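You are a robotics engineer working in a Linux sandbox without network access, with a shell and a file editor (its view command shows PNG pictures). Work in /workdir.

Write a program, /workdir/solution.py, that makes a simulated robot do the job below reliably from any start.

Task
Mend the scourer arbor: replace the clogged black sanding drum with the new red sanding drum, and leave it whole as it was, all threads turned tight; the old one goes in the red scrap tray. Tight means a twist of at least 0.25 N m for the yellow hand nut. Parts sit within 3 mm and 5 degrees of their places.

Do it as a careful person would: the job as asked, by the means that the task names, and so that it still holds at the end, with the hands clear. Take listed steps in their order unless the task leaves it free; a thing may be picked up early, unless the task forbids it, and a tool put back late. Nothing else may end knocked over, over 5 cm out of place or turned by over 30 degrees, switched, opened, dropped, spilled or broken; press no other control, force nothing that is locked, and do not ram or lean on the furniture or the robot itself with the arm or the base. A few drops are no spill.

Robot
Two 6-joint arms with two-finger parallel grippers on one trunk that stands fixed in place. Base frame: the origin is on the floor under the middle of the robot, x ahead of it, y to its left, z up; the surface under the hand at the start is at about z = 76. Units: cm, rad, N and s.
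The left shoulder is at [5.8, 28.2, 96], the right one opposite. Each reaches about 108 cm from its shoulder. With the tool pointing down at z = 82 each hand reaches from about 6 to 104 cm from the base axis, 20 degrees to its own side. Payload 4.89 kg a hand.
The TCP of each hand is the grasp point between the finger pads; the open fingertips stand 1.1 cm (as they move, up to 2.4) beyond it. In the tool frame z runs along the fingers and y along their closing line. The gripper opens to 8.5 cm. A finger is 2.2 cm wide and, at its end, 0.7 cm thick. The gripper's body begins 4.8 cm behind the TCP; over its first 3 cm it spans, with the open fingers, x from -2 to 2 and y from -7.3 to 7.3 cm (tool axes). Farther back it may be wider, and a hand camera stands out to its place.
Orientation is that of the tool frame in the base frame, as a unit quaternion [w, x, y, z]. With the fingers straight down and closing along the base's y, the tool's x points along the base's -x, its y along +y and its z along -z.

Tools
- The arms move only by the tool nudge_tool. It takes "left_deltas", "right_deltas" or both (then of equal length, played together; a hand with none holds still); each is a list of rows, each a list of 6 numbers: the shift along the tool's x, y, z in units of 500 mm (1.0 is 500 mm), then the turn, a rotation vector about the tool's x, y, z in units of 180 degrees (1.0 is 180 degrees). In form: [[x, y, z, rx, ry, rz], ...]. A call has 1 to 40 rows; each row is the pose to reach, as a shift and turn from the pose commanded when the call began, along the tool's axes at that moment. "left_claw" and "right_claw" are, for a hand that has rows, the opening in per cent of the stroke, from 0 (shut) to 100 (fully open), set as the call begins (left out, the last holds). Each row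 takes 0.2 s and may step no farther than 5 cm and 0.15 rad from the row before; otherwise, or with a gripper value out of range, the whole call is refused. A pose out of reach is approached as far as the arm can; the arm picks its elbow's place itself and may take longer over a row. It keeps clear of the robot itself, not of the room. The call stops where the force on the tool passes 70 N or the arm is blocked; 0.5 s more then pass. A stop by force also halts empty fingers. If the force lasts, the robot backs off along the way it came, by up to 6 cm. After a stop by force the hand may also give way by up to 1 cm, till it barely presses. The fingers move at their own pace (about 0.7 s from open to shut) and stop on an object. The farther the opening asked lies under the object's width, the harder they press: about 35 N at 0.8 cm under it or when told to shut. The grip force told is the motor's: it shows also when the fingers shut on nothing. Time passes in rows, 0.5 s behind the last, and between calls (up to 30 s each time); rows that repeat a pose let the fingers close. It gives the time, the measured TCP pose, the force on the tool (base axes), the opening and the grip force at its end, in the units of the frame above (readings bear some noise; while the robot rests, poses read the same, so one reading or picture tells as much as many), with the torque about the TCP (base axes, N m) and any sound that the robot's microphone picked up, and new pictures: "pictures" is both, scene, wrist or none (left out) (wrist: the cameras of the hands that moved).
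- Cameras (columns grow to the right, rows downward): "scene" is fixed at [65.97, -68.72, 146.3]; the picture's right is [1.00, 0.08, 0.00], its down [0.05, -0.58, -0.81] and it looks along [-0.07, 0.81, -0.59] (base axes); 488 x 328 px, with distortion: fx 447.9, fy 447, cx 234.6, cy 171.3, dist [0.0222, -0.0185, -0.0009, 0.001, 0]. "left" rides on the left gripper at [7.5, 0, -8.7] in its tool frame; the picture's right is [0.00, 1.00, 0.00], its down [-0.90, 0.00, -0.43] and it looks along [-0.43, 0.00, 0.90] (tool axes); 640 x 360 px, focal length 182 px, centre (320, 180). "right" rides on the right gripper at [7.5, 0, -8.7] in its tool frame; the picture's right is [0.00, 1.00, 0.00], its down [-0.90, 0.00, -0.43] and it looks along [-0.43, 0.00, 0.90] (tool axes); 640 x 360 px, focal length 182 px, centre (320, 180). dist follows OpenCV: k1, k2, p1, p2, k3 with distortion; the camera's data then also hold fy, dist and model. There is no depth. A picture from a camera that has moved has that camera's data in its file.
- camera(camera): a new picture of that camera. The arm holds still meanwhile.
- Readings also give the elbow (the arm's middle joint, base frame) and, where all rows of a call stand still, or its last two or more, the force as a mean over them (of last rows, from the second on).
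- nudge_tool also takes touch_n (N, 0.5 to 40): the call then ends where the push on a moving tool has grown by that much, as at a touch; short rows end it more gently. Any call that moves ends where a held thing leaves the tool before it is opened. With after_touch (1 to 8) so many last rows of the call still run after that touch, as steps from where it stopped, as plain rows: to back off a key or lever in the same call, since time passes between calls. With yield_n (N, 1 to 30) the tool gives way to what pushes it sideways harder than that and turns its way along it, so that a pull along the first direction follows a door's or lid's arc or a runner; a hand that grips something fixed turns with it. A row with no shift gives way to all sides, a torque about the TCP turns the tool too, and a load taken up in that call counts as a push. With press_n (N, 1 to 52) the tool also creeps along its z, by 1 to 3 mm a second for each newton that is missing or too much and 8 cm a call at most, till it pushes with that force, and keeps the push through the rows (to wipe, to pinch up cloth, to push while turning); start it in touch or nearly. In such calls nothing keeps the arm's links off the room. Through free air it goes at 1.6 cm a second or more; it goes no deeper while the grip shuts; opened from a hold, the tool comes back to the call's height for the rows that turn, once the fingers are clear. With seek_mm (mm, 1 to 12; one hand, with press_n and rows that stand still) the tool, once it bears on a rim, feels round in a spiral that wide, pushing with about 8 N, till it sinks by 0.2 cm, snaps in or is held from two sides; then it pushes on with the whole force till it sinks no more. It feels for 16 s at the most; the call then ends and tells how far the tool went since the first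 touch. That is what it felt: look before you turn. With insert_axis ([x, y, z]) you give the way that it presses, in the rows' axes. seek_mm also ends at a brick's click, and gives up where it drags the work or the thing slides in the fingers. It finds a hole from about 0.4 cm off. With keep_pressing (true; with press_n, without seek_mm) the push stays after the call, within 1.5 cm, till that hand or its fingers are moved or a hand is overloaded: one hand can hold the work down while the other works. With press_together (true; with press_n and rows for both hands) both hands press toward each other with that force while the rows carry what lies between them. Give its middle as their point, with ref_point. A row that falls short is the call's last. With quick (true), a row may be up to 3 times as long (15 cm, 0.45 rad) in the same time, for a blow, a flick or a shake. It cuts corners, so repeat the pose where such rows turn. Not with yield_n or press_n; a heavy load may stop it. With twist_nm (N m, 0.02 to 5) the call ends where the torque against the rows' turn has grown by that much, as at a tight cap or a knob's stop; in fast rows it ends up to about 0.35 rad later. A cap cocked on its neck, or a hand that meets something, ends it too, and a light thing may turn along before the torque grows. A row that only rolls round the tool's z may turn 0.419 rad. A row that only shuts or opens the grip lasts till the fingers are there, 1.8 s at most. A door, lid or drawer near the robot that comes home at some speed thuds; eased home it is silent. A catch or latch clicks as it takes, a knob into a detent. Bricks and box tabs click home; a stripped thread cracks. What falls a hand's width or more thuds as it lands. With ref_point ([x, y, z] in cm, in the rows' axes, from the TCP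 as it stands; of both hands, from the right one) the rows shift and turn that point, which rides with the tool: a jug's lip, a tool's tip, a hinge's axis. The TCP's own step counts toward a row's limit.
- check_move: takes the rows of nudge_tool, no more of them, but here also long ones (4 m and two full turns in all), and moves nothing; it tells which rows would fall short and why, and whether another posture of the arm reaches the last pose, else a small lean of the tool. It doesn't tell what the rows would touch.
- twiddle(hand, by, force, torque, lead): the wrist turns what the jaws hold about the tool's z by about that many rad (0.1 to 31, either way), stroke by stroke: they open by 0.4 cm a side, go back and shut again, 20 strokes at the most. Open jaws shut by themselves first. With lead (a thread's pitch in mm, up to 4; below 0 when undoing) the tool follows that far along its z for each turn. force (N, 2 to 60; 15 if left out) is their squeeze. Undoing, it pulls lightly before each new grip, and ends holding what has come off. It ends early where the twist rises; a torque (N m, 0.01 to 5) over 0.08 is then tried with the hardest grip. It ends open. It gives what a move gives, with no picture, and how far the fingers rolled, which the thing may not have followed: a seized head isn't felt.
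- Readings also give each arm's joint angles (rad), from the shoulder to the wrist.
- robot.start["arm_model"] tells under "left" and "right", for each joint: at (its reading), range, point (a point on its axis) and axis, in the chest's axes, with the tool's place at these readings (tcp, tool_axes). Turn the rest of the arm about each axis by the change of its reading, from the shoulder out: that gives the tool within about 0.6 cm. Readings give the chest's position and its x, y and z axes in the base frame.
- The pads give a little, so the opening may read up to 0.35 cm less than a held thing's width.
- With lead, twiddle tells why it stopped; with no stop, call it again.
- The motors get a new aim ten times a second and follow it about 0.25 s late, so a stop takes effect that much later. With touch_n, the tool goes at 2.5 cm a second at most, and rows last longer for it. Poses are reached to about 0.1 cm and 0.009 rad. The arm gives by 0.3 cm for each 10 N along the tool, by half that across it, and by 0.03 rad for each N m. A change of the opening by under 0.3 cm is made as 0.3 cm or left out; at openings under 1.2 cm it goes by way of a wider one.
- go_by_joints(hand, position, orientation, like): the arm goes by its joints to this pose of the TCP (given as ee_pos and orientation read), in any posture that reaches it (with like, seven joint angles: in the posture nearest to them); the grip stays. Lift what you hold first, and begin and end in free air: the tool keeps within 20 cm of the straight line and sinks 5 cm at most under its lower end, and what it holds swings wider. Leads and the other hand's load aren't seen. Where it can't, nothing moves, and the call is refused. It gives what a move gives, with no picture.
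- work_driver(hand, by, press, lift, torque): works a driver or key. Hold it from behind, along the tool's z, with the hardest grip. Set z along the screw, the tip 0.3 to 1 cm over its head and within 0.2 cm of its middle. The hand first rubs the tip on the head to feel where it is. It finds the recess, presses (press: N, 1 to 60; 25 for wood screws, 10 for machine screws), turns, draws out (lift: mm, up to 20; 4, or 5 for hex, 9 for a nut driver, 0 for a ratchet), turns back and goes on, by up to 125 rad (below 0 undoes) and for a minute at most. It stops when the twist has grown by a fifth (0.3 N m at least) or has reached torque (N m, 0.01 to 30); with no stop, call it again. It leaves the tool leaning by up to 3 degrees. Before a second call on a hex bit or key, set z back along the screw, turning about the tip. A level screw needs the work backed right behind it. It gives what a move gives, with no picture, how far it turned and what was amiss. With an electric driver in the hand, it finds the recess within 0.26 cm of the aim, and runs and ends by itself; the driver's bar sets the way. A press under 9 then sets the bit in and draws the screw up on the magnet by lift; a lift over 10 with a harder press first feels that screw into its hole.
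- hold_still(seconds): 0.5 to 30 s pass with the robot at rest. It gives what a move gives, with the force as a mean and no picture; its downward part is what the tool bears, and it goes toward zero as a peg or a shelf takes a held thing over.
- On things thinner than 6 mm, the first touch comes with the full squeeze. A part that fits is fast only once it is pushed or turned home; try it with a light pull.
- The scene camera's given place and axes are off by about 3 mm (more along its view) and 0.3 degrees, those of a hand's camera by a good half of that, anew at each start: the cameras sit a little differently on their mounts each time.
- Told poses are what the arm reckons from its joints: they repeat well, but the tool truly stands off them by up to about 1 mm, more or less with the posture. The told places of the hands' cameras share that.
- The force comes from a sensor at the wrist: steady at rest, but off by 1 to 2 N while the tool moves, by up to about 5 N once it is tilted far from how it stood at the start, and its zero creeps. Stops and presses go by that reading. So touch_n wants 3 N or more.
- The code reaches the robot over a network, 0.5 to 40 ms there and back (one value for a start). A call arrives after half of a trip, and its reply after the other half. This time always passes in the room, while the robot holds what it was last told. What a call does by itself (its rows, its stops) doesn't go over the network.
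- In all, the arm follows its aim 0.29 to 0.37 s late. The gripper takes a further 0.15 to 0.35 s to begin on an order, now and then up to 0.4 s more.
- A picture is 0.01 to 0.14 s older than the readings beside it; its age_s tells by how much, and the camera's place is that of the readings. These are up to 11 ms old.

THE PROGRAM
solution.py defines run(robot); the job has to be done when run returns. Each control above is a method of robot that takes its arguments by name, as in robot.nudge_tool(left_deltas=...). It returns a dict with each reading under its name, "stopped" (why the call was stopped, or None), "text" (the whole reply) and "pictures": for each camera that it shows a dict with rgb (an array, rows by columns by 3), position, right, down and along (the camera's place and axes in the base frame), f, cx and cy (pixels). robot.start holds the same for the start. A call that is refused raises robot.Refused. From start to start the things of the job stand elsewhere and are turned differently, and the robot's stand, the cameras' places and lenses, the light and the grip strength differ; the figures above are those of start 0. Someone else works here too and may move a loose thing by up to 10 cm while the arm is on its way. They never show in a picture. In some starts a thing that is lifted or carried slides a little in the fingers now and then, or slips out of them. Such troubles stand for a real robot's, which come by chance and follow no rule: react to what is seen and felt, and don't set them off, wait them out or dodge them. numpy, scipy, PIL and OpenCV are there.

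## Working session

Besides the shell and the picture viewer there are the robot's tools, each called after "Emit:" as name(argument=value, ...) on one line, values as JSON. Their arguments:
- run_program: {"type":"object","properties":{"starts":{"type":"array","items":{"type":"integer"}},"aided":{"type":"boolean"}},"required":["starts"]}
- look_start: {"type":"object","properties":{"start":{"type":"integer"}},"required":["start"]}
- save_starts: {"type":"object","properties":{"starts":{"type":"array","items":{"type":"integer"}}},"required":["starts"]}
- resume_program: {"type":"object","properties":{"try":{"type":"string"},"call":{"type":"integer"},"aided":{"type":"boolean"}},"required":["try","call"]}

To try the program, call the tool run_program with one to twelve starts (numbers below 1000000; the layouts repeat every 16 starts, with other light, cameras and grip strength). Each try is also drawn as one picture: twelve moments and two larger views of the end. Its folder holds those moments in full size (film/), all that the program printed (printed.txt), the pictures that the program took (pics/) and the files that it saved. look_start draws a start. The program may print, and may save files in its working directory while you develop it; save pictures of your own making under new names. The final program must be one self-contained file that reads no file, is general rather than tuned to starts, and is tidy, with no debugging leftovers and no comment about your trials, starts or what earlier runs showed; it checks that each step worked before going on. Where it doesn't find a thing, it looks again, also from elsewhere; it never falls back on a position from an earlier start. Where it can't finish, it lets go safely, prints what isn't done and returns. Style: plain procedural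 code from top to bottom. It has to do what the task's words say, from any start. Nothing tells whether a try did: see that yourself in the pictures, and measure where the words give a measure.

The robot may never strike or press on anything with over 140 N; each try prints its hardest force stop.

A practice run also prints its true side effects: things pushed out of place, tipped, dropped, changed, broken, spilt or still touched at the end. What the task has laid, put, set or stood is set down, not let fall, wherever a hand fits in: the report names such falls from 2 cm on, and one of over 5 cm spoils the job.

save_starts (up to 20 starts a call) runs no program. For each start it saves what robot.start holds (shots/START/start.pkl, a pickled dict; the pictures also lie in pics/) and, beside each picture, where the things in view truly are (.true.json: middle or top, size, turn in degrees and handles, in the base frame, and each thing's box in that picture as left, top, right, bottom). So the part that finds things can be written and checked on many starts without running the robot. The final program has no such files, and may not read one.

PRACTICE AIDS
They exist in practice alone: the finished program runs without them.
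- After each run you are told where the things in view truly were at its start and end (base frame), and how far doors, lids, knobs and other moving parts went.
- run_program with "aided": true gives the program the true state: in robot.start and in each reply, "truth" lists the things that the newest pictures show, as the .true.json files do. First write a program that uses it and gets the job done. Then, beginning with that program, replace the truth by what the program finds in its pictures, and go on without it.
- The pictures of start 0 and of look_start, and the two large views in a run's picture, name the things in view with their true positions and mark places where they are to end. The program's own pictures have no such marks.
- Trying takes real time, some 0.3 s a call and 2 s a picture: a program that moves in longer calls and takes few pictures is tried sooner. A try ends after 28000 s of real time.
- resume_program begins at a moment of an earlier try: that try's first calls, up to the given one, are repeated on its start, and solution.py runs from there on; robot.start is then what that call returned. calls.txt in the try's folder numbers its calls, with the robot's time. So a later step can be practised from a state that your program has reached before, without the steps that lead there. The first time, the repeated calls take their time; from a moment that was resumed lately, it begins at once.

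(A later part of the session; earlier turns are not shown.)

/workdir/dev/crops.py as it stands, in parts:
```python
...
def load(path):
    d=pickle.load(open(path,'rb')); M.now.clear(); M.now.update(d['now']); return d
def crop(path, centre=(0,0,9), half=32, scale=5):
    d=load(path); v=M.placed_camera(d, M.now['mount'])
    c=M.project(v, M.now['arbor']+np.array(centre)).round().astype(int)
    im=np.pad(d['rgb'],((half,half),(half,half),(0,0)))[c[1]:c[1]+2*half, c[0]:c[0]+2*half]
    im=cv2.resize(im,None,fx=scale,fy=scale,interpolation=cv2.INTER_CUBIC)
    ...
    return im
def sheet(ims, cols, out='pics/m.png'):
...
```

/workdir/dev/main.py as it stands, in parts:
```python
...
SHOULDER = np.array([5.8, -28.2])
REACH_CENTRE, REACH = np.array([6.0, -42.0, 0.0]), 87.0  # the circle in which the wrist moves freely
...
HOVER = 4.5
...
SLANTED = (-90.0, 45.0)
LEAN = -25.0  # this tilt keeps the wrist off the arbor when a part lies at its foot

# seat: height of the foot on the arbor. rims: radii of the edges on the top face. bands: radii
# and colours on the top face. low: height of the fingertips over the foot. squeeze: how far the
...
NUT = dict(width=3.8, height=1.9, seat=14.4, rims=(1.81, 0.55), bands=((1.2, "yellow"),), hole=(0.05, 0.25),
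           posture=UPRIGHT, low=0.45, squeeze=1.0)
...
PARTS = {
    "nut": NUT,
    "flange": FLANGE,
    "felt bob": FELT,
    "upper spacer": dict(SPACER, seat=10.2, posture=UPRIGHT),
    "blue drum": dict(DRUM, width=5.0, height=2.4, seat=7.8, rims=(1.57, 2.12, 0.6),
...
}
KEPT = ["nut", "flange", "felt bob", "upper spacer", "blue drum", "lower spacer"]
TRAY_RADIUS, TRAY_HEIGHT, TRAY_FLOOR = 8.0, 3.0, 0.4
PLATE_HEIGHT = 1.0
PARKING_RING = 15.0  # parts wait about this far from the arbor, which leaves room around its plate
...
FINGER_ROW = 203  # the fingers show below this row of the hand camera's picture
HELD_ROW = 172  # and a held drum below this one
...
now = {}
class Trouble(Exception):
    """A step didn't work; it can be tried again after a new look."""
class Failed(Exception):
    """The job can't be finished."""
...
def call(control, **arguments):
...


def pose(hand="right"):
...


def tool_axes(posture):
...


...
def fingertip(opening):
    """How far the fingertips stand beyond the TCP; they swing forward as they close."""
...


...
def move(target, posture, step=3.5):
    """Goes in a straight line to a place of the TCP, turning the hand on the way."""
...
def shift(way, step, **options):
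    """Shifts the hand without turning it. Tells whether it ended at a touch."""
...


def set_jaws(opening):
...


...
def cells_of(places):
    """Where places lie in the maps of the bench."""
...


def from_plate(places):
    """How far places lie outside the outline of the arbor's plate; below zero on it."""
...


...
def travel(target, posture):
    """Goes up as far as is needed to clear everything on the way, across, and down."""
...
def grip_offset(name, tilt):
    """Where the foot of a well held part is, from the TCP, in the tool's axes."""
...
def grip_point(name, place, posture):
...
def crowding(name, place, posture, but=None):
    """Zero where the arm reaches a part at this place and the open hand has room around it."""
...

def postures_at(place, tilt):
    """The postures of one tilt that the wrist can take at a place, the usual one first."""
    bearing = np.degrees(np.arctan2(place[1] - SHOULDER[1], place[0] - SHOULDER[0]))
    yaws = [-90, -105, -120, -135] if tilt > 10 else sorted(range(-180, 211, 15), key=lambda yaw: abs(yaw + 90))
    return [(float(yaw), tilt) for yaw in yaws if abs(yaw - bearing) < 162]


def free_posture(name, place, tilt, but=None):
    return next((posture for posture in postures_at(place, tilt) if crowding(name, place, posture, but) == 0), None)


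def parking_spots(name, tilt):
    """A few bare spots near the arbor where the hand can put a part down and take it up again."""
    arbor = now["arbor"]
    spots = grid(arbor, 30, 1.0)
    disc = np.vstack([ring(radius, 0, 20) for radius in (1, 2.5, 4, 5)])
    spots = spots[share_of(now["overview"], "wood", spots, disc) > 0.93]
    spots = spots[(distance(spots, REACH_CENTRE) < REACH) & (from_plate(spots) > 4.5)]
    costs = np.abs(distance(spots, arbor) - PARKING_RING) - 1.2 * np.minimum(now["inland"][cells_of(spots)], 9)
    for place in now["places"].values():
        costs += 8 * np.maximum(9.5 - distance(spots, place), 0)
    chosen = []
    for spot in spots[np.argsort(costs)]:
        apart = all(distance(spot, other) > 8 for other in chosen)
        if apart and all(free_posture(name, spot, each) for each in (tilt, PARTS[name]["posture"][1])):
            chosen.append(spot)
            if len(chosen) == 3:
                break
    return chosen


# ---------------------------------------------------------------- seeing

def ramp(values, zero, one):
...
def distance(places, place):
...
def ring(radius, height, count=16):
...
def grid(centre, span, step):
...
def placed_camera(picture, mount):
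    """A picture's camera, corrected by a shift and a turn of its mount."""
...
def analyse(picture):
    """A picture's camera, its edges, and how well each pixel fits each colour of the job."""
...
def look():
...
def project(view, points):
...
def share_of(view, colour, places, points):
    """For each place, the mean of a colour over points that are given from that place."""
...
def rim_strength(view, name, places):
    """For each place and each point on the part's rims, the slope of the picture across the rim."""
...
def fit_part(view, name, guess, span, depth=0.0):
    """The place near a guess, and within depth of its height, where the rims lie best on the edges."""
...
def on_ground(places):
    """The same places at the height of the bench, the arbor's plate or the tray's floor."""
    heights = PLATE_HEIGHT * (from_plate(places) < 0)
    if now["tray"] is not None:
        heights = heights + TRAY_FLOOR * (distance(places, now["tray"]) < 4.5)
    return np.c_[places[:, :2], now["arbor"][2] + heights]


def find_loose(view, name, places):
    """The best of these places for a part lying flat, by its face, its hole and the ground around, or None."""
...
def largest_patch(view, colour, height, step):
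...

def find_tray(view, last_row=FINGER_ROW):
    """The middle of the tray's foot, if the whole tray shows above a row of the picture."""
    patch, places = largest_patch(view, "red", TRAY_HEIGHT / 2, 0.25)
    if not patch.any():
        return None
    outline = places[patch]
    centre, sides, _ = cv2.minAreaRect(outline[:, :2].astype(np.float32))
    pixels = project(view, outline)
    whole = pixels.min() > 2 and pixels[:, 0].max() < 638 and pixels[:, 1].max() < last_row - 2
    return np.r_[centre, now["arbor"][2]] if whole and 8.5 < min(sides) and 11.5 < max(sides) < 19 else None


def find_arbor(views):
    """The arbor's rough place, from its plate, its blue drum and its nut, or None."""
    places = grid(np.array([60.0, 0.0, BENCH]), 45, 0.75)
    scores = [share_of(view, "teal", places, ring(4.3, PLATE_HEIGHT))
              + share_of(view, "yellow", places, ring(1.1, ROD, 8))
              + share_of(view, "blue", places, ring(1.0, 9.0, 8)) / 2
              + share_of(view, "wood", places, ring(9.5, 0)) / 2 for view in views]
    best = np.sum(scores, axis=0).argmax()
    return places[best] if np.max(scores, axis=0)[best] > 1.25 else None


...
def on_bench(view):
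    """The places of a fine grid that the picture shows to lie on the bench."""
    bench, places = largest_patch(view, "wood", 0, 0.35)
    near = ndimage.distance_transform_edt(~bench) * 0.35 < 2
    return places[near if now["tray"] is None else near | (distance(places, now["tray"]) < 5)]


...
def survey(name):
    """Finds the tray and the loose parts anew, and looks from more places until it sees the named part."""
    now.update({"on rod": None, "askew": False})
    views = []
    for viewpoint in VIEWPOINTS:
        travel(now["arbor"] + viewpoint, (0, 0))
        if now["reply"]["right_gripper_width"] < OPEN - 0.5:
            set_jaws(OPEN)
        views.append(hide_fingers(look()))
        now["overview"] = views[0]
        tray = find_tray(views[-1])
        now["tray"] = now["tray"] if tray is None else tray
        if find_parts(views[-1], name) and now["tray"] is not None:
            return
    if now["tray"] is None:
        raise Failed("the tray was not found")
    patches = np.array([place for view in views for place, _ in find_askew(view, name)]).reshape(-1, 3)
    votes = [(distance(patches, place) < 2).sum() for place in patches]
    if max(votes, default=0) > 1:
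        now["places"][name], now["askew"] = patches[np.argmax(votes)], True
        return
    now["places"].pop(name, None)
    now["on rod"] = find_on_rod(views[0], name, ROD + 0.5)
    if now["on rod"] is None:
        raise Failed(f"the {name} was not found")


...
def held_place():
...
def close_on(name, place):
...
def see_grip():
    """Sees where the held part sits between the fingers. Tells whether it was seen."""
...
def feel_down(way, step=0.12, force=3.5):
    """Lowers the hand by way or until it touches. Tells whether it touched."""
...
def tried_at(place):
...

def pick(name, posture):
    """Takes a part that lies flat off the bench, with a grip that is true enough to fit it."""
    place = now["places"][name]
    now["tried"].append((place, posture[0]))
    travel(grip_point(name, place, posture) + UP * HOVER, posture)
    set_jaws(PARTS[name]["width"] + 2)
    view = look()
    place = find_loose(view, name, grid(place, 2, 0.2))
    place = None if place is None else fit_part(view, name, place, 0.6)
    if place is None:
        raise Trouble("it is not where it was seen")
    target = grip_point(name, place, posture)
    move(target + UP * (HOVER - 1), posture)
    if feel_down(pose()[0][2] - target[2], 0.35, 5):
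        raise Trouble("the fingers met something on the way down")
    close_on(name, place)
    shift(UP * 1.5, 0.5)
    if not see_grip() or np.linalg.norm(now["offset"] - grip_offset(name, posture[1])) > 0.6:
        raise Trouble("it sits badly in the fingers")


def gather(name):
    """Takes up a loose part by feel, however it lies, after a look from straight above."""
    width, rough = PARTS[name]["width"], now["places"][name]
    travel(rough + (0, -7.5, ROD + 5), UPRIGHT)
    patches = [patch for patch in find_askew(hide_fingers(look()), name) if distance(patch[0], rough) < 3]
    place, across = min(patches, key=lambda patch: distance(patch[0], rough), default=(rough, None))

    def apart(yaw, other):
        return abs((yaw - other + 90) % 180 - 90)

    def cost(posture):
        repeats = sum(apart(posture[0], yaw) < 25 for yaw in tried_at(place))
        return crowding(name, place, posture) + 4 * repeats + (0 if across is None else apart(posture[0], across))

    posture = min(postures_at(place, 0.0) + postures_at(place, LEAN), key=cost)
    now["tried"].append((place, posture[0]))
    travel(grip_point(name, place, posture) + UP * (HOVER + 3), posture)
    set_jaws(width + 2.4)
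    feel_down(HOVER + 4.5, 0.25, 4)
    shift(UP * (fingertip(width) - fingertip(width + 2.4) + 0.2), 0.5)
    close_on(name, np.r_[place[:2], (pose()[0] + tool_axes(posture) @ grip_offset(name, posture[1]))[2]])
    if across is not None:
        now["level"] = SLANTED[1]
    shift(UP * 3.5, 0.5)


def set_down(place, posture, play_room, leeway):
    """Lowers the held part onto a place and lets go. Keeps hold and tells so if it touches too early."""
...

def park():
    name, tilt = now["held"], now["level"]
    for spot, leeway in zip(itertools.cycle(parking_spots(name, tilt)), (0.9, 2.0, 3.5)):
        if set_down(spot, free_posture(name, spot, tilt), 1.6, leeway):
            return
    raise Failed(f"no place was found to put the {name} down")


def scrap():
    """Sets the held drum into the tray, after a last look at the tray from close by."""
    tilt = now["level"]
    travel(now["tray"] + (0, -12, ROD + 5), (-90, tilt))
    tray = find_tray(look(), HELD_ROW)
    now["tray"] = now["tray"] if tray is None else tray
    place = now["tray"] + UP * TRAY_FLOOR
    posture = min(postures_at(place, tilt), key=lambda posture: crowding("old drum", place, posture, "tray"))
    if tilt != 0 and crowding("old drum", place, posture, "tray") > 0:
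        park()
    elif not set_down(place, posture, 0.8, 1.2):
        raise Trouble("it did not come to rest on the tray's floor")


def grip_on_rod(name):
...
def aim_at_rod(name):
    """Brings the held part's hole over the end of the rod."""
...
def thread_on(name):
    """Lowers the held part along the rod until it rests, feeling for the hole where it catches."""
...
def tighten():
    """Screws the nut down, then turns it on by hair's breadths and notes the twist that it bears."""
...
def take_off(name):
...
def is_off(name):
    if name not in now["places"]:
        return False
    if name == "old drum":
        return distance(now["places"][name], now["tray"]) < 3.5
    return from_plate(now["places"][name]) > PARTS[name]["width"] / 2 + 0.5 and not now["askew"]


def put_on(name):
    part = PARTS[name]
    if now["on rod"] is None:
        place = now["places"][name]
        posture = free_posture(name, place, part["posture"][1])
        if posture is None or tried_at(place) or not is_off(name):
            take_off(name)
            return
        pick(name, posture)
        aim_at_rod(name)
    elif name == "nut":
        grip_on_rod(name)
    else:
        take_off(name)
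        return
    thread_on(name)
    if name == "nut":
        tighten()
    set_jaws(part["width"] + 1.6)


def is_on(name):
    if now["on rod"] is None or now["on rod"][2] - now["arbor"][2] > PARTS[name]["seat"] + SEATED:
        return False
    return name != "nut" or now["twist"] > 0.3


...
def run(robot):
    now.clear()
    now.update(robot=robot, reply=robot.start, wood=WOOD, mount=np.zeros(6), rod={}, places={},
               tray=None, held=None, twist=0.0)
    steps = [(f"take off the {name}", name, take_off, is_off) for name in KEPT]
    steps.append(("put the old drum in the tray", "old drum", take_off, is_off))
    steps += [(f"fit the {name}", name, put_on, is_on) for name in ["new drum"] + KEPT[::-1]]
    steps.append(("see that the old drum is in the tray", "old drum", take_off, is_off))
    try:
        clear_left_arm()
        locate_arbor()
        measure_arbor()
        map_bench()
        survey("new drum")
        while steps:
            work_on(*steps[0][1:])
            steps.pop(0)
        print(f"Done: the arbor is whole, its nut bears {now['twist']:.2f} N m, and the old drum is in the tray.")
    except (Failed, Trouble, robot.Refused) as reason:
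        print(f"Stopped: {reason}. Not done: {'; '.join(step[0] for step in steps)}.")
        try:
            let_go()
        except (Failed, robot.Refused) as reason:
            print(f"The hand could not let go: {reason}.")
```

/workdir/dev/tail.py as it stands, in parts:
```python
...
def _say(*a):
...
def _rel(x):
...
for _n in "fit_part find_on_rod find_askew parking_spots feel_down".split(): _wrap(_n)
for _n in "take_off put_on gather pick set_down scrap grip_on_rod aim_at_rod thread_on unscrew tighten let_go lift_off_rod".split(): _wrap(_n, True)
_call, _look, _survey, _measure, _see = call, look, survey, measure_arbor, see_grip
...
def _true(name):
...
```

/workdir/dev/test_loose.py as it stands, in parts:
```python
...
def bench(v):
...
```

```bash
cd /workdir && grep "survey" runs/016_start24/trace.txt | sed 's/{.*//' | awk '{print $1,$0}' | sed 's/^\([0-9]*\) .*tray/\1/' | uniq -f1 | head -30 | tr '\n' ';'; python - <<'EOF'
import sys; sys.path.insert(0,'dev')
from crops import *
import glob
ims=[]
r='runs/016_start24/'
for n,c in ((86,(-10.3,17,1)),(87,(-10.3,17,1)),(88,(-10.3,17,2)),(90,(0,0,18)),(93,(0,0,14))):
    ims.append(crop(r+f'p{n:03d}.pkl',c,45,4))
r='runs/016_start25/'
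s=[l for l in open(r+'trace.txt')]
i=max(k for k,l in enumerate(s) if '== pick' in l)
n=int([l for l in s[i:] if ' look ' in l][0].split()[-1])
d=load(r+f'p{n:03d}.pkl'); c=M.now['places']['nut']-M.now['arbor']+(0,0,1)
for k,cc in ((n-1,c),(n,c),(n+1,c+(0,0,1)),(n+3,(0,0,18)),(len(glob.glob(r+'p*.pkl')),(0,0,14))):
    ims.append(crop(r+f'p{k:03d}.pkl',cc,45,4))
sheet(ims,5)
EOF
```

```text
47 [-9.88 25.37  0.  ] ;48 [-9.88 25.5   0.  ] ;272 [-9.77 27.91  0.  ] ;274 [-9.8  27.95  0.  ] ;306 [-9.83 27.94  0.  ] ;346 [-9.78 27.97  0.  ] ;393 [-9.84 27.95  0.  ] ;428 [-9.81 27.96  0.  ] ;472 [-9.85 27.95  0.  ] ;474 [-9.77 27.95  0.  ] ;513 [-9.86 27.96  0.  ] ;514 [-9.83 27.96  0.  ] ;556 [-9.83 27.94  0.  ] ;558 [-9.74 27.92  0.  ] ;601 [-9.77 27.94  0.  ] ;602 [-9.88 27.96  0.  ] ;650 [-9.76 27.93  0.  ] ;651 [-9.73 27.91  0.  ] ;716 [-9.75 27.9   0.  ] ;718 [-9.81 27.91  0.  ] ;763 [-9.75 27.91  0.  ] ;764 [-9.74 27.91  0.  ] ;813 [-9.78 27.93  0.  ] ;814 [-9.75 27.89  0.  ] ;858 [-9.75 27.91  0.  ] ;859 [-9.73 27.92  0.  ] ;904 [-9.77 27.92  0.  ] ;905 [-9.75 27.88  0.  ] ;939 [-9.77 27.96  0.  ] ;987 [-9.81 27.92  0.  ] ;
```

View /workdir/pics/m.png

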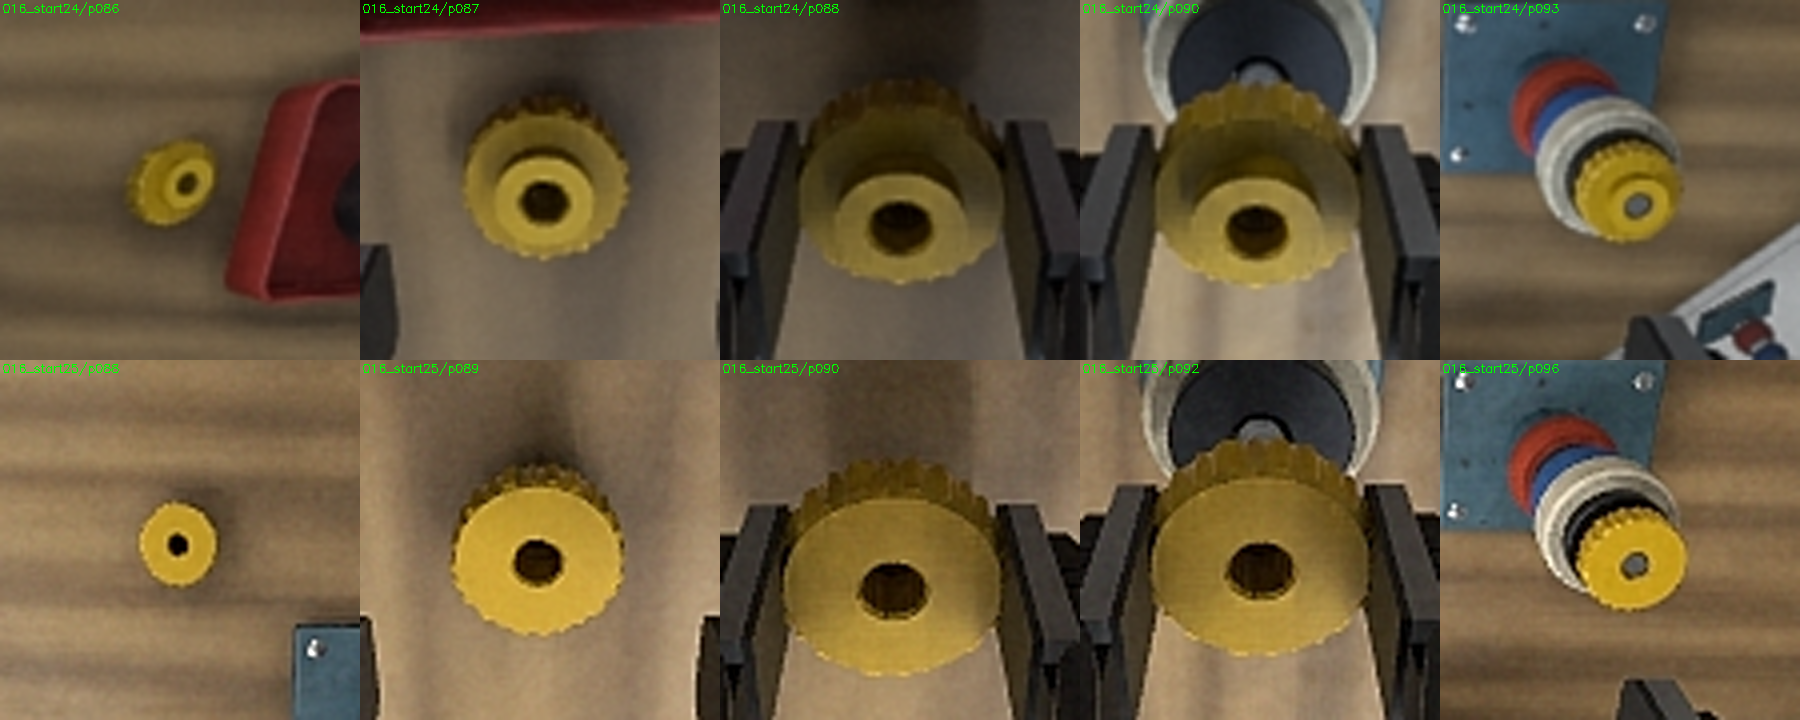

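```bash
cd /workdir && python - <<'EOF'
import sys,glob,pickle; sys.path.insert(0,'dev')
from crops import *
best={}
for p in sorted(glob.glob('runs/01[456]_*/p*.pkl')):
    d=pickle.load(open(p,'rb'))
    for t in d['truth'] or []:
        if t.get('tilt',0)>170 and 'centre' in t and 'size' in t and t['centre'][2]>70:
            dist=np.linalg.norm(np.array(t['centre'])-d['position'])
            k=t['name']
            if k not in best or dist<best[k][0]: best[k]=(dist,p,t['centre'])
ims=[]
for k,(dist,p,c) in best.items():
    load(p); print(k,round(dist,1),p)
    ims.append(crop(p,np.array(c)-M.now['arbor'],60,3))
sheet(ims,4)
EOF
```

```text
arbor flange 10.4 runs/016_start25/p090.pklTraceback (most recent call last):
  File "<stdin>", line 14, in <module>
  File "/workdir/dev/crops.py", line 9, in crop
    im=cv2.resize(im,None,fx=scale,fy=scale,interpolation=cv2.INTER_CUBIC)
cv2.error: OpenCV(4.12.0) /io/opencv/modules/imgproc/src/resize.cpp:4208: error: (-215:Assertion failed) !ssize.empty() in function 'resize'
```

View /workdir/pics/m.png

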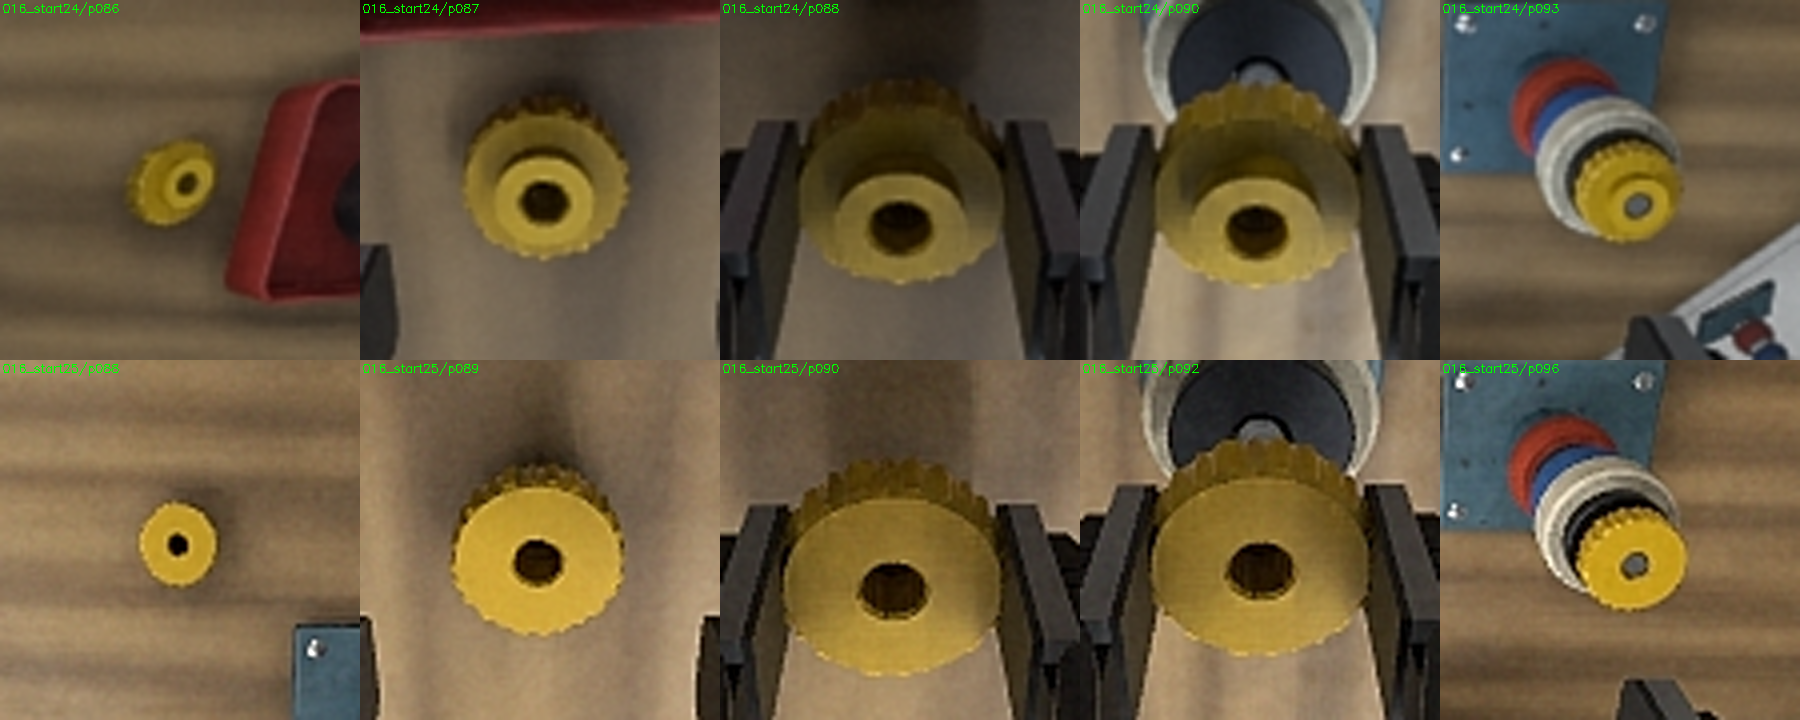

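```bash
cd /workdir && python - <<'EOF'
import sys,glob,pickle; sys.path.insert(0,'dev')
from crops import *
best={}
for p in sorted(glob.glob('runs/01[456]_*/p*.pkl')):
    d=pickle.load(open(p,'rb'))
    v=M.placed_camera(d,np.zeros(6))
    for t in d['truth'] or []:
        if 'centre' in t and 'size' in t and t['centre'][2]>70 and (t.get('tilt',0)>170 or t.get('tilt',9)<2):
            px=M.project(v,np.array(t['centre']))
            if not (250<px[0]<390 and 60<px[1]<230) or t['centre'][2]>80: continue
            dist=np.linalg.norm(np.array(t['centre'])-d['position'])
            k=(t['name'],t['tilt']>90)
            if k not in best or dist<best[k][0]: best[k]=(dist,p,t['centre'])
ims=[]
for k,(dist,p,c) in sorted(best.items()):
    if (k[0],True) not in best or 'nut' in k[0]: continue
    load(p); print(k,round(dist,1),p)
    ims.append(crop(p,np.array(c)-M.now['arbor'],60,2.5))
sheet(ims,4)
EOF
```

```text
('arbor flange', False) 12.7 runs/015_start20/p074.pkl
('arbor flange', True) 12.8 runs/016_start25/p082.pkl
('arbor spacer', False) 12.8 runs/015_start19/p067.pkl
('arbor spacer', True) 13.6 runs/016_start25/p043.pkl
('clogged black sanding drum', False) 19.7 runs/015_start17/p044.pkl
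('clogged black sanding drum', True) 14.5 runs/014_start13/p031.pkl
('new red sanding drum', False) 12.4 runs/014_start14/p036.pkl
('new red sanding drum', True) 12.5 runs/016_start23/p038.pkl
```

View /workdir/pics/m.png

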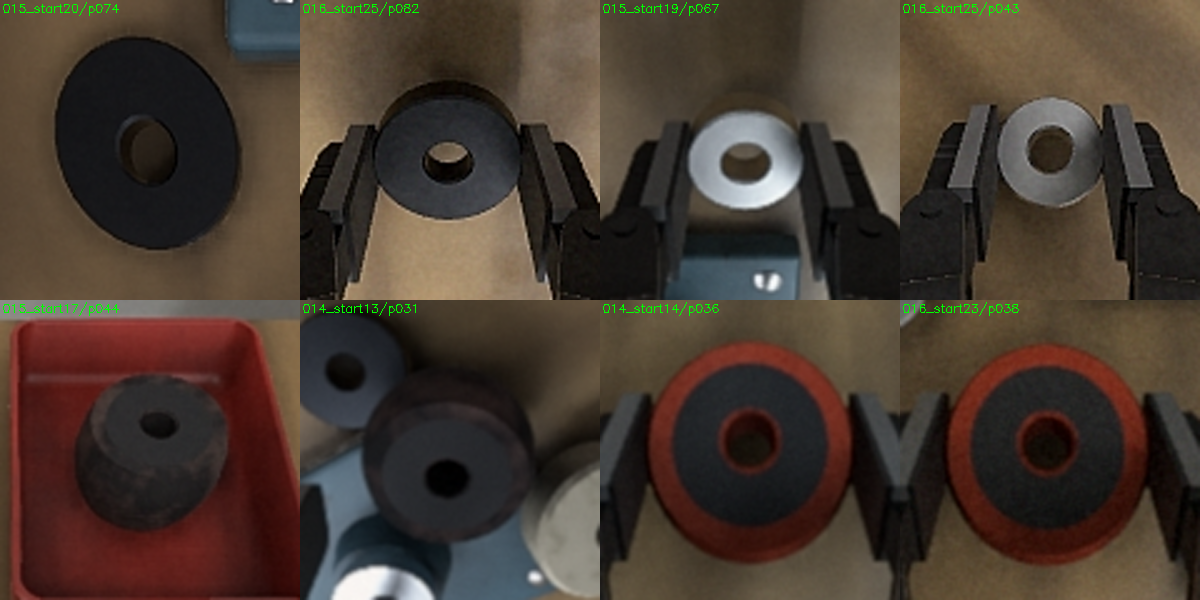

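```bash
cd /workdir && python - <<'EOF'
import sys,glob,pickle; sys.path.insert(0,'dev')
from crops import *
UP=M.UP
for n in (87,88,90):
    d=load(f'runs/016_start24/p{n:03d}.pkl'); v=M.analyse(d)
    t=[t for t in d['truth'] if 'nut' in t['name']][0]; c=np.array(t['centre'])-UP*0.95
    M.PARTS['x']=dict(height=1.9,rims=(1.1,0.55)); c2=M.fit_part(v,'x',c,0.4); print(n,t['size'],c2-c)
    best=[]
    for r in np.arange(0.8,1.4,0.04):
        M.PARTS['x']=dict(height=1.9,rims=(r,)); best.append((np.sqrt(M.rim_strength(v,'x',c2[None])).mean().round(2),round(r,2)))
    print(sorted(best)[-3:]); best=[]
    for h in np.arange(0.7,1.7,0.05):
        M.PARTS['x']=dict(height=h,rims=(1.81,)); best.append((np.sqrt(M.rim_strength(v,'x',c2[None])).mean().round(2),round(h,2)))
    print(sorted(best)[-3:])
# detector on all nut hover looks
M.PARTS['x']=dict(height=1.9,rims=(1.1,0.55)); M.PARTS['h']=dict(height=1.9,rims=(1.1,))
for tr in sorted(glob.glob('runs/01[0-6]_*/trace.txt')):
    L=open(tr).read().split('\n')
    for i,l in enumerate(L):
        if '== pick (nut' in l:
            n=int([x for x in L[i:] if ' look ' in x][0].split()[-1])
            d=load(tr.replace('trace.txt',f'p{n:03d}.pkl')); v=M.analyse(d)
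            M.now.setdefault('plate',(np.eye(2),np.array([10,12.])))
            p=M.find_loose(v,'nut',M.grid(M.now['places']['nut'],2,0.2)); q=M.fit_part(v,'nut',p,0.6)
            f=M.fit_part(v,'x',q,0.8)
            sh=[(M.rim_strength(v,'h',(f if f is not None else q)[None])>th).mean().round(2) for th in (0.1,0.2,0.3)]
            t=[t for t in d['truth'] if 'nut' in t['name']][0]
            print(tr[5:16],t['tilt'],f is not None,sh,np.median(M.rim_strength(v,'h',(f if f is not None else q)[None])).round(2))
EOF
python - <<'EOF'
import json;print([t for t in json.load(open('/workdir/shots/0/pics/000_scene.true.json')) if 'tray' in str(t)] if True else '')
EOF
```

```text
87 [3.8, 3.8, 1.9] [-0.05265214  0.07098422  0.        ]
[(np.float64(1.07), np.float64(1.04)), (np.float64(1.19), np.float64(1.12)), (np.float64(1.21), np.float64(1.08))]
[(np.float64(1.13), np.float64(1.2)), (np.float64(1.13), np.float64(1.3)), (np.float64(1.14), np.float64(1.25))]
88 [3.8, 3.8, 1.9] [0.00751315 0.16       0.        ]
[(np.float64(0.92), np.float64(1.16)), (np.float64(1.09), np.float64(1.08)), (np.float64(1.09), np.float64(1.12))]
[(np.float64(0.91), np.float64(1.15)), (np.float64(0.92), np.float64(1.2)), (np.float64(0.92), np.float64(1.25))]
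90 [3.8, 3.8, 1.9] [-0.03612322  0.23098422  0.        ]
[(np.float64(0.96), np.float64(1.04)), (np.float64(1.07), np.float64(1.12)), (np.float64(1.1), np.float64(1.08))]
[(np.float64(0.84), np.float64(1.3)), (np.float64(0.86), np.float64(1.2)), (np.float64(0.86), np.float64(1.25))]
010_start0/ 0 False [np.float64(0.13), np.float64(0.0), np.float64(0.0)] 0.06
010_start3/ 0 False [np.float64(0.35), np.float64(0.0), np.float64(0.0)] 0.08
013_start1/ 0 False [np.float64(0.19), np.float64(0.03), np.float64(0.0)] 0.06
013_start2/ 0 False [np.float64(0.0), np.float64(0.0), np.float64(0.0)] 0.03
013_start4/ 0 False [np.float64(0.39), np.float64(0.0), np.float64(0.0)] 0.07
013_start5/ 0 False [np.float64(0.0), np.float64(0.0), np.float64(0.0)] 0.05
013_start6/ 0 False [np.float64(0.23), np.float64(0.03), np.float64(0.0)] 0.07
013_start7/ 0 False [np.float64(0.13), np.float64(0.03), np.float64(0.0)] 0.06
013_start8/ 0 False [np.float64(0.19), np.float64(0.0), np.float64(0.0)] 0.07
013_start8/ 0 False [np.float64(0.23), np.float64(0.0), np.float64(0.0)] 0.08
[]Traceback (most recent call last):
  File "<stdin>", line 27, in <module>
IndexError: list index out of range
```

```bash
cd /workdir && python - <<'EOF'
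import pickle
d=pickle.load(open('runs/016_start24/p086.pkl','rb'))
print([t for t in d['truth'] if 'tray' in t['name']])
s=open('dev/main.py').read()

s=s.replace('''LEAN = -25.0  # this tilt keeps the wrist off the arbor when a part lies at its foot
''','''LEAN = -25.0  # this tilt keeps the wrist off the arbor when a part lies at its foot
QUARTER_TURN = (-35.0, 55.0)  # between these tilts the hand can swing close to the bench
''')
s=s.replace('''    "nut": NUT,
''','''    "nut": NUT,
    "nut's hub": dict(NUT, rims=(1.1, 0.55)),  # it shows only when the nut lies upside down
''')
s=s.replace('''KEPT = [''','''KNOB = 1.25  # thickness of the nut's knurled part, above its hub
KEPT = [''')

old=s[s.index('def postures_at(place, tilt):'):s.index('# ---------------------------------------------------------------- seeing')]
new='''def postures_at(place, tilt):
    """The postures of one tilt that the wrist can take at a place, the usual one first."""
    bearing = np.degrees(np.arctan2(place[1] - SHOULDER[1], place[0] - SHOULDER[0]))
    yaws = [-90, -105, -120, -135] if tilt > 10 else sorted(range(-180, 211, 15), key=lambda yaw: abs(yaw + 90))
    return [(float(yaw), tilt) for yaw in yaws if abs(yaw - bearing) < 162]


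def free_yaw(name, place, tilts):
    """A yaw at which the hand has room around a part in each of these tilts, or None."""
    return next((yaw for yaw, _ in postures_at(place, max(tilts))
                 if all(crowding(name, place, (yaw, tilt)) == 0 for tilt in tilts)), None)


def parking_spots(name, tilts):
    """A few bare spots near the arbor, each with a yaw at which the hand has room there in these tilts."""
    arbor = now["arbor"]
    spots = grid(arbor, 30, 1.0)
    disc = np.vstack([ring(radius, 0, 20) for radius in (1, 2.5, 4, 5)])
    spots = spots[share_of(now["overview"], "wood", spots, disc) > 0.93]
    spots = spots[(distance(spots, REACH_CENTRE) < REACH) & (from_plate(spots) > 4.5)]
    costs = np.abs(distance(spots, arbor) - PARKING_RING) - 1.2 * np.minimum(now["inland"][cells_of(spots)], 9)
    for place in now["places"].values():
        costs += 8 * np.maximum(9.5 - distance(spots, place), 0)
    chosen = []
    for spot in spots[np.argsort(costs)]:
        if all(distance(spot, other) > 8 for other, _ in chosen) and (yaw := free_yaw(name, spot, tilts)) is not None:
            chosen.append((spot, yaw))
            if len(chosen) == 3:
                break
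    return chosen


'''
s=s.replace(old,new)

old=s[s.index('def pick(name, posture):'):s.index('def gather(name):')]
new='''def hover_over(name, posture):
    """Brings the open hand over a part that lies flat. Gives the picture from there and the part's exact place."""
    place = now["places"][name]
    now["tried"].append((place, posture[0]))
    travel(grip_point(name, place, posture) + UP * HOVER, posture)
    set_jaws(PARTS[name]["width"] + 2)
    view = look()
    place = find_loose(view, name, grid(place, 2, 0.2))
    place = None if place is None else fit_part(view, name, place, 0.6)
    if place is None:
        raise Trouble("it is not where it was seen")
    return view, place


def grasp(name, place, target, posture):
    """Comes down to a place of the TCP and closes the fingers on a part there."""
    move(target + UP * (HOVER - 1), posture)
    if feel_down(pose()[0][2] - target[2], 0.35, 5):
        raise Trouble("the fingers met something on the way down")
    close_on(name, place)


def pick(name, place, posture):
    """Takes a part off the bench with a grip that is true enough to fit it."""
    grasp(name, place, grip_point(name, place, posture), posture)
    shift(UP * 1.5, 0.5)
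    if not see_grip() or np.linalg.norm(now["offset"] - grip_offset(name, posture[1])) > 0.6:
        raise Trouble("it sits badly in the fingers")


'''
s=s.replace(old,new)

old=s[s.index('def park():'):s.index('def scrap():')]
new='''def park(later=()):
    """Puts the held part down where the hand will have room to take it again, also in the later tilts."""
    name, tilt = now["held"], now["level"]
    spots = parking_spots(name, {tilt, PARTS[name]["posture"][1], *later})
    for (spot, yaw), leeway in zip(itertools.cycle(spots), (0.9, 2.0, 3.5)):
        if set_down(spot, (yaw, tilt), 1.6, leeway):
            return
    raise Failed(f"no place was found to put the {name} down")


def turn_nut_over(place):
    """Rights the upturned nut by two quarter turns, standing it on its rim between them."""
    yaw = free_yaw("nut", place, QUARTER_TURN)
    if yaw is None:
        gather("nut")
        park(QUARTER_TURN)
        return
    begin, end = [(yaw, tilt) for tilt in QUARTER_TURN]
    heights = KNOB / 2, NUT["width"] / 2, NUT["height"] - KNOB / 2
    for corner, before, after in zip((0.8, -0.7), heights, heights[1:]):
        # The knob's middle is held near the corner of the pads that comes closest to the bench.
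        knob = np.array([corner, 0, fingertip(NUT["width"]) - 0.25])
        target = place + UP * before - tool_axes(begin) @ knob
        travel(target + UP * HOVER, begin)
        grasp("nut", place, target, begin)
        shift(UP * 3, 0.5)
        move(place + UP * (after + 2.5) - tool_axes(end) @ knob, end, 1.0)
        if not feel_down(3.5):
            raise Trouble("it did not come to rest on the bench")
        set_jaws(NUT["width"] + 2)
        shift(UP * HOVER, 1.5)
    now["tried"] = []


'''
s=s.replace(old,new)

old=s[s.index('def put_on(name):'):s.index('def is_on(name):')]
new='''def fetch(name):
    """Brings a loose part over the rod and tells so; one that lies badly for that is only laid out anew."""
    place, tilt = now["places"][name], PARTS[name]["posture"][1]
    yaw = free_yaw(name, place, [tilt])
    if yaw is None or tried_at(place) or not is_off(name):
        take_off(name)
        return False
    view, place = hover_over(name, (yaw, tilt))
    if name == "nut" and (upturned := fit_part(view, "nut's hub", place, 0.8)) is not None:
        turn_nut_over(upturned)
        return False
    pick(name, place, (yaw, tilt))
    aim_at_rod(name)
    return True


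def put_on(name):
    if now["on rod"] is None:
        if not fetch(name):
            return
    elif name == "nut":
        grip_on_rod(name)
    else:
        take_off(name)
        return
    thread_on(name)
    if name == "nut":
        tighten()
    set_jaws(PARTS[name]["width"] + 1.6)


'''
s=s.replace(old,new)
open('dev/main.py','w').write(s)
EOF
grep -n "free_posture" dev/*.py | grep -v main_v1
```

```text
[{'name': 'red scrap tray', 'top': [56.0, 31.5, 76.4], 'size': [11.6, 8.6], 'yaw': -86.0}]
dev/test_park.py:18:    free=[M.free_posture(nm,p,M.PARTS[nm]['posture'][1]) is not None for nm,p in M.now['places'].items()]
```

```bash
cd /workdir && python - <<'EOF'
s=open('dev/main.py').read()
old=s[s.index('def find_tray(view'):s.index('def find_arbor(views')]
new='''def note_tray(view, last_row=FINGER_ROW):
    """Renews the tray's place and the hand's yaw that spans its length, if it shows whole above a row."""
    patch, places = largest_patch(view, "red", TRAY_HEIGHT / 2, 0.25)
    if patch.any():
        centre, sides, turn = cv2.minAreaRect(places[patch][:, :2].astype(np.float32))
        pixels = project(view, places[patch])
        whole = pixels.min() > 2 and pixels[:, 0].max() < 638 and pixels[:, 1].max() < last_row - 2
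        if whole and 8.5 < min(sides) and 11.5 < max(sides) < 19:
            now["tray"], now["tray yaw"] = np.r_[centre, now["arbor"][2]], turn + 90 * (sides[0] > sides[1])


def in_tray(places):
    return now["tray"] is not None and distance(places, now["tray"]) < 4.5


'''
s=s.replace(old,new)
s=s.replace('''    heights = PLATE_HEIGHT * (from_plate(places) < 0)
    if now["tray"] is not None:
        heights = heights + TRAY_FLOOR * (distance(places, now["tray"]) < 4.5)
''','''    heights = PLATE_HEIGHT * (from_plate(places) < 0) + TRAY_FLOOR * in_tray(places)
''')
s=s.replace('''    return places[near if now["tray"] is None else near | (distance(places, now["tray"]) < 5)]''','''    return places[near | in_tray(places)]''')
s=s.replace('''        tray = find_tray(views[-1])
        now["tray"] = now["tray"] if tray is None else tray
''','''        note_tray(views[-1])
''')
s=s.replace('''    tray = find_tray(look(), HELD_ROW)
    now["tray"] = now["tray"] if tray is None else tray
''','''    note_tray(look(), HELD_ROW)
''')
s=s.replace('''    elif not set_down(place, posture, 0.8, 1.2):
        raise Trouble("it did not come to rest on the tray's floor")
''','''    elif set_down(place, posture, 0.8, 1.2):
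        now["scrapped"] = True
    else:
        raise Trouble("it did not come to rest on the tray's floor")
''')
s=s.replace('''        return distance(now["places"][name], now["tray"]) < 3.5
''','''        # One that fell into the tray is taken up and set down properly, if the fingers can get at it.
        return in_tray(now["places"][name]) and (now["scrapped"] or len(now["tried"]) > 2)
''')
s=s.replace('''tray=None, held=None, twist=0.0)''','''tray=None, held=None, scrapped=False, twist=0.0)''')
s=s.replace('''    place, across = min(patches, key=lambda patch: distance(patch[0], rough), default=(rough, None))
''','''    place, across = min(patches, key=lambda patch: distance(patch[0], rough), default=(rough, None))
    on_side = across is not None
    if in_tray(place) and not on_side:
        across = now["tray yaw"]
''')
s=s.replace('''    if across is not None:
        now["level"] = SLANTED[1]''','''    if on_side:
        now["level"] = SLANTED[1]''')
open('dev/main.py','w').write(s)
t=open('dev/tail.py').read()
t=t.replace("take_off put_on gather pick set_down","take_off put_on gather hover_over pick turn_nut_over set_down")
open('dev/tail.py','w').write(t)
EOF
cat > dev/inject.py <<'EOF'


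# ---- development only: fault injection to exercise the recovery
_rng = np.random.default_rng()
_park, _set_down = park, set_down
_done = set()
def _drop():
    name = now["held"]
    _say("INJECT", name, _rel(held_place()))
    w = PARTS[name]["width"]
    call("nudge_tool", right_deltas=[[0] * 6] * 3, right_claw=(w + 0.7) / 8.5 * 100)
    call("nudge_tool", right_deltas=[[0] * 6] * 3, right_claw=(w - PARTS[name]["squeeze"]) / 8.5 * 100)
    call("hold_still", seconds=1.5)
    raise Trouble("injected slip")
def set_down(place, posture, *a):
    name = now["held"]
    if name == "old drum" and name not in _done:
        _done.add(name)
        travel(place + UP * 9 - tool_axes(posture) @ now["offset"], posture)
        _drop()
    return _set_down(place, posture, *a)
def park(*a):
    name = now["held"]
    if name == "nut" and name not in _done:
        _done.add(name)
        _park(QUARTER_TURN)
        place = now["places"]["nut"]
        yaw = free_yaw("nut", place, QUARTER_TURN)
        begin, end = [(yaw, tilt) for tilt in QUARTER_TURN]
        heights = (NUT["height"] - KNOB / 2, NUT["width"] / 2, KNOB / 2)
        for corner, before, after in zip((0.7, -0.8), heights, heights[1:]):
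            knob = np.array([corner, 0, fingertip(NUT["width"]) - 0.25])
            target = place + UP * before - tool_axes(begin) @ knob
            travel(target + UP * HOVER, begin)
            set_jaws(5.8); look()
            grasp("nut", place, target, begin)
            shift(UP * 3, 0.5); look()
            move(place + UP * (after + 2.5) - tool_axes(end) @ knob, end, 1.0)
            feel_down(3.5); look()
            set_jaws(NUT["width"] + 2)
            shift(UP * HOVER, 1.5); look()
            _say("INJECT turned", _true("nut"))
        return
    return _park(*a)
EOF
cat dev/main.py dev/tail.py dev/inject.py > solution.py && python -c "import ast;ast.parse(open('solution.py').read())"
```

```text
(no output)
```

Emit:
run_program(starts=[28,30,33], aided=true)

```text
start 28: the program ran to its end; ended at 1249 s after 482 calls; force stops 0; side effects: none; picture: runs/017_start28/film.png
truly, at the start (base frame, cm): new red sanding drum middle [65.8, -25.3, 77.5], turned 100.0 degrees; blue sanding drum middle [71.0, 4.0, 85.0], turned -90.0 degrees; felt bob middle [71.0, 4.0, 88.4], turned -90.0 degrees; arbor flange middle [71.0, 4.0, 89.9], turned -90.0 degrees; yellow hand nut middle [71.0, 4.0, 91.3], turned -90.0 degrees; clogged black sanding drum middle [71.0, 4.0, 81.1], turned -90.0 degrees; red scrap tray top [61.0, 29.0, 76.4], turned -90.0 degrees
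truly, at the end (base frame, cm): new red sanding drum middle [71.0, 4.0, 81.1], turned 101.0 degrees; blue sanding drum middle [71.0, 3.9, 85.0], turned -104.0 degrees; felt bob middle [71.0, 4.0, 88.4], turned -85.0 degrees; arbor flange middle [71.0, 3.9, 89.9], turned -85.0 degrees; yellow hand nut middle [71.0, 4.0, 91.3], turned 4.0 degrees; clogged black sanding drum middle [61.4, 29.0, 77.9], turned -107.0 degrees; red scrap tray top [61.5, 28.1, 76.4], turned -91.0 degrees; low carton left flap middle [101.5, -6.5, 91.4], turned to 110.0 degrees (shut 0.0, open 150.0); low carton front flap middle [91.2, -21.0, 81.9], turned to -60.0 degrees (shut 0.0, open 150.0)
truly, parts that move: low carton left flap turns from 0 (shut) to 150 (open) degrees: 110 at the start, 110 to 110 on the way, 110 at the end; low carton front flap turns from 0 (shut) to 150 (open) degrees: -60 at the start, -60 to -60 on the way, -60 at the end; low carton right flap turns from 0 (shut) to 150 (open) degrees: 176 at the start, 176 to 176 on the way, 176 at the end; low carton back flap turns from 0 (shut) to 150 (open) degrees: 125 at the start, 125 to 125 on the way, 125 at the end
The nut: it slipped out of the fingers. Looking again.
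The old drum: injected slip. Looking again.
Done: the arbor is whole, its nut bears 0.39 N m, and the old drum is in the tray.

start 30: the program ran to its end; ended at 1225 s after 477 calls; force stops 0; side effects: none; picture: runs/017_start30/film.png
truly, at the start (base frame, cm): new red sanding drum middle [44.3, -17.0, 77.5], turned 145.0 degrees; blue sanding drum middle [46.0, -1.0, 85.0], turned -90.0 degrees; felt bob middle [46.0, -1.0, 88.4], turned -90.0 degrees; arbor flange middle [46.0, -1.0, 89.9], turned -90.0 degrees; yellow hand nut middle [46.0, -1.0, 91.3], turned -90.0 degrees; clogged black sanding drum middle [46.0, -1.0, 81.1], turned -90.0 degrees; red scrap tray top [36.0, 24.0, 76.4], turned -90.0 degrees; low carton left flap middle [76.5, -11.5, 91.4], turned to 110.0 degrees (shut 0.0, open 150.0); low carton front flap middle [66.2, -26.0, 81.9], turned to -60.0 degrees (shut 0.0, open 150.0); low carton right flap middle [76.5, -44.5, 86.2], turned to 176.0 degrees (shut 0.0, open 150.0); low carton middle [76.5, -26.0, 80.7], turned -90.0 degrees; arbor leaflet middle [74.7, 11.2, 89.3], turned -55.0 degrees; low carton back flap middle [92.0, -26.0, 89.4], turned to 125.0 degrees (shut 0.0, open 150.0)
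truly, at the end (base frame, cm): new red sanding drum middle [46.0, -1.0, 81.1], turned 145.0 degrees; blue sanding drum middle [46.0, -1.0, 85.0], turned -89.0 degrees; felt bob middle [46.0, -1.0, 88.4], turned -90.0 degrees; arbor flange middle [46.0, -1.0, 89.9], turned -90.0 degrees; yellow hand nut middle [46.0, -1.0, 91.3], turned 32.0 degrees; clogged black sanding drum middle [36.0, 24.2, 77.9], turned -104.0 degrees; red scrap tray top [36.1, 23.6, 76.4], turned -90.0 degrees; low carton left flap middle [76.5, -11.5, 91.4], turned to 110.0 degrees (shut 0.0, open 150.0); low carton front flap middle [66.2, -26.0, 81.9], turned to -60.0 degrees (shut 0.0, open 150.0)
truly, parts that move: low carton left flap turns from 0 (shut) to 150 (open) degrees: 110 at the start, 110 to 110 on the way, 110 at the end; low carton front flap turns from 0 (shut) to 150 (open) degrees: -60 at the start, -60 to -60 on the way, -60 at the end; low carton right flap turns from 0 (shut) to 150 (open) degrees: 176 at the start, 176 to 176 on the way, 176 at the end; low carton back flap turns from 0 (shut) to 150 (open) degrees: 125 at the start, 125 to 125 on the way, 125 at the end
The old drum: injected slip. Looking again.
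Done: the arbor is whole, its nut bears 0.35 N m, and the old drum is in the tray.

start 33: the program ran to its end; ended at 1417 s after 551 calls; force stops 0; side effects: arbor worn was dropped, not set down; picture: runs/017_start33/film.png
truly, at the start (base frame, cm): new red sanding drum middle [64.6, -15.4, 77.5], turned 142.0 degrees; arbor spacer middle [76.0, 4.0, 83.2], turned -90.0 degrees; blue sanding drum middle [76.0, 4.0, 85.0], turned -90.0 degrees; felt bob middle [76.0, 4.0, 88.4], turned -90.0 degrees; arbor flange middle [76.0, 4.0, 89.9], turned -90.0 degrees; yellow hand nut middle [76.0, 4.0, 91.3], turned -90.0 degrees; clogged black sanding drum middle [76.0, 4.0, 81.1], turned -90.0 degrees; red scrap tray top [66.0, 29.0, 76.4], turned -90.0 degrees; red scrap tray middle [66.0, 29.0, 77.5], turned -90.0 degrees
truly, at the end (base frame, cm): new red sanding drum middle [76.0, 4.0, 81.1], turned 138.0 degrees; arbor spacer middle [76.0, 4.0, 83.2], turned -93.0 degrees; blue sanding drum middle [76.0, 4.0, 85.0], turned -106.0 degrees; felt bob middle [76.0, 4.0, 88.4], turned -90.0 degrees; arbor flange middle [76.0, 4.0, 89.9], turned -89.0 degrees; yellow hand nut middle [76.0, 4.0, 91.3], turned -5.0 degrees; clogged black sanding drum middle [66.6, 29.1, 77.9], turned -98.0 degrees; red scrap tray top [66.0, 29.0, 76.4], turned -90.0 degrees; low carton left flap middle [106.5, -6.5, 91.4], turned to 110.0 degrees (shut 0.0, open 150.0); low carton front flap middle [96.2, -21.0, 81.9], turned to -60.0 degrees (shut 0.0, open 150.0)
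truly, parts that move: low carton left flap turns from 0 (shut) to 150 (open) degrees: 110 at the start, 110 to 110 on the way, 110 at the end; low carton front flap turns from 0 (shut) to 150 (open) degrees: -60 at the start, -60 to -60 on the way, -60 at the end; low carton right flap turns from 0 (shut) to 150 (open) degrees: 176 at the start, 176 to 176 on the way, 176 at the end; low carton back flap turns from 0 (shut) to 150 (open) degrees: 125 at the start, 125 to 125 on the way, 125 at the end
The old drum: injected slip. Looking again.
The old drum: the fingers did not close on it. Looking again.
The old drum: the fingers did not close on it. Looking again.
The old drum: the fingers did not close on it. Looking again.
The flange: it slipped out of the fingers. Looking again.
The old drum: the fingers did not close on it. Looking again.
The old drum: the fingers did not close on it. Looking again.
The old drum: the fingers did not close on it. Looking again.
Done: the arbor is whole, its nut bears 0.50 N m, and the old drum is in the tray.
```

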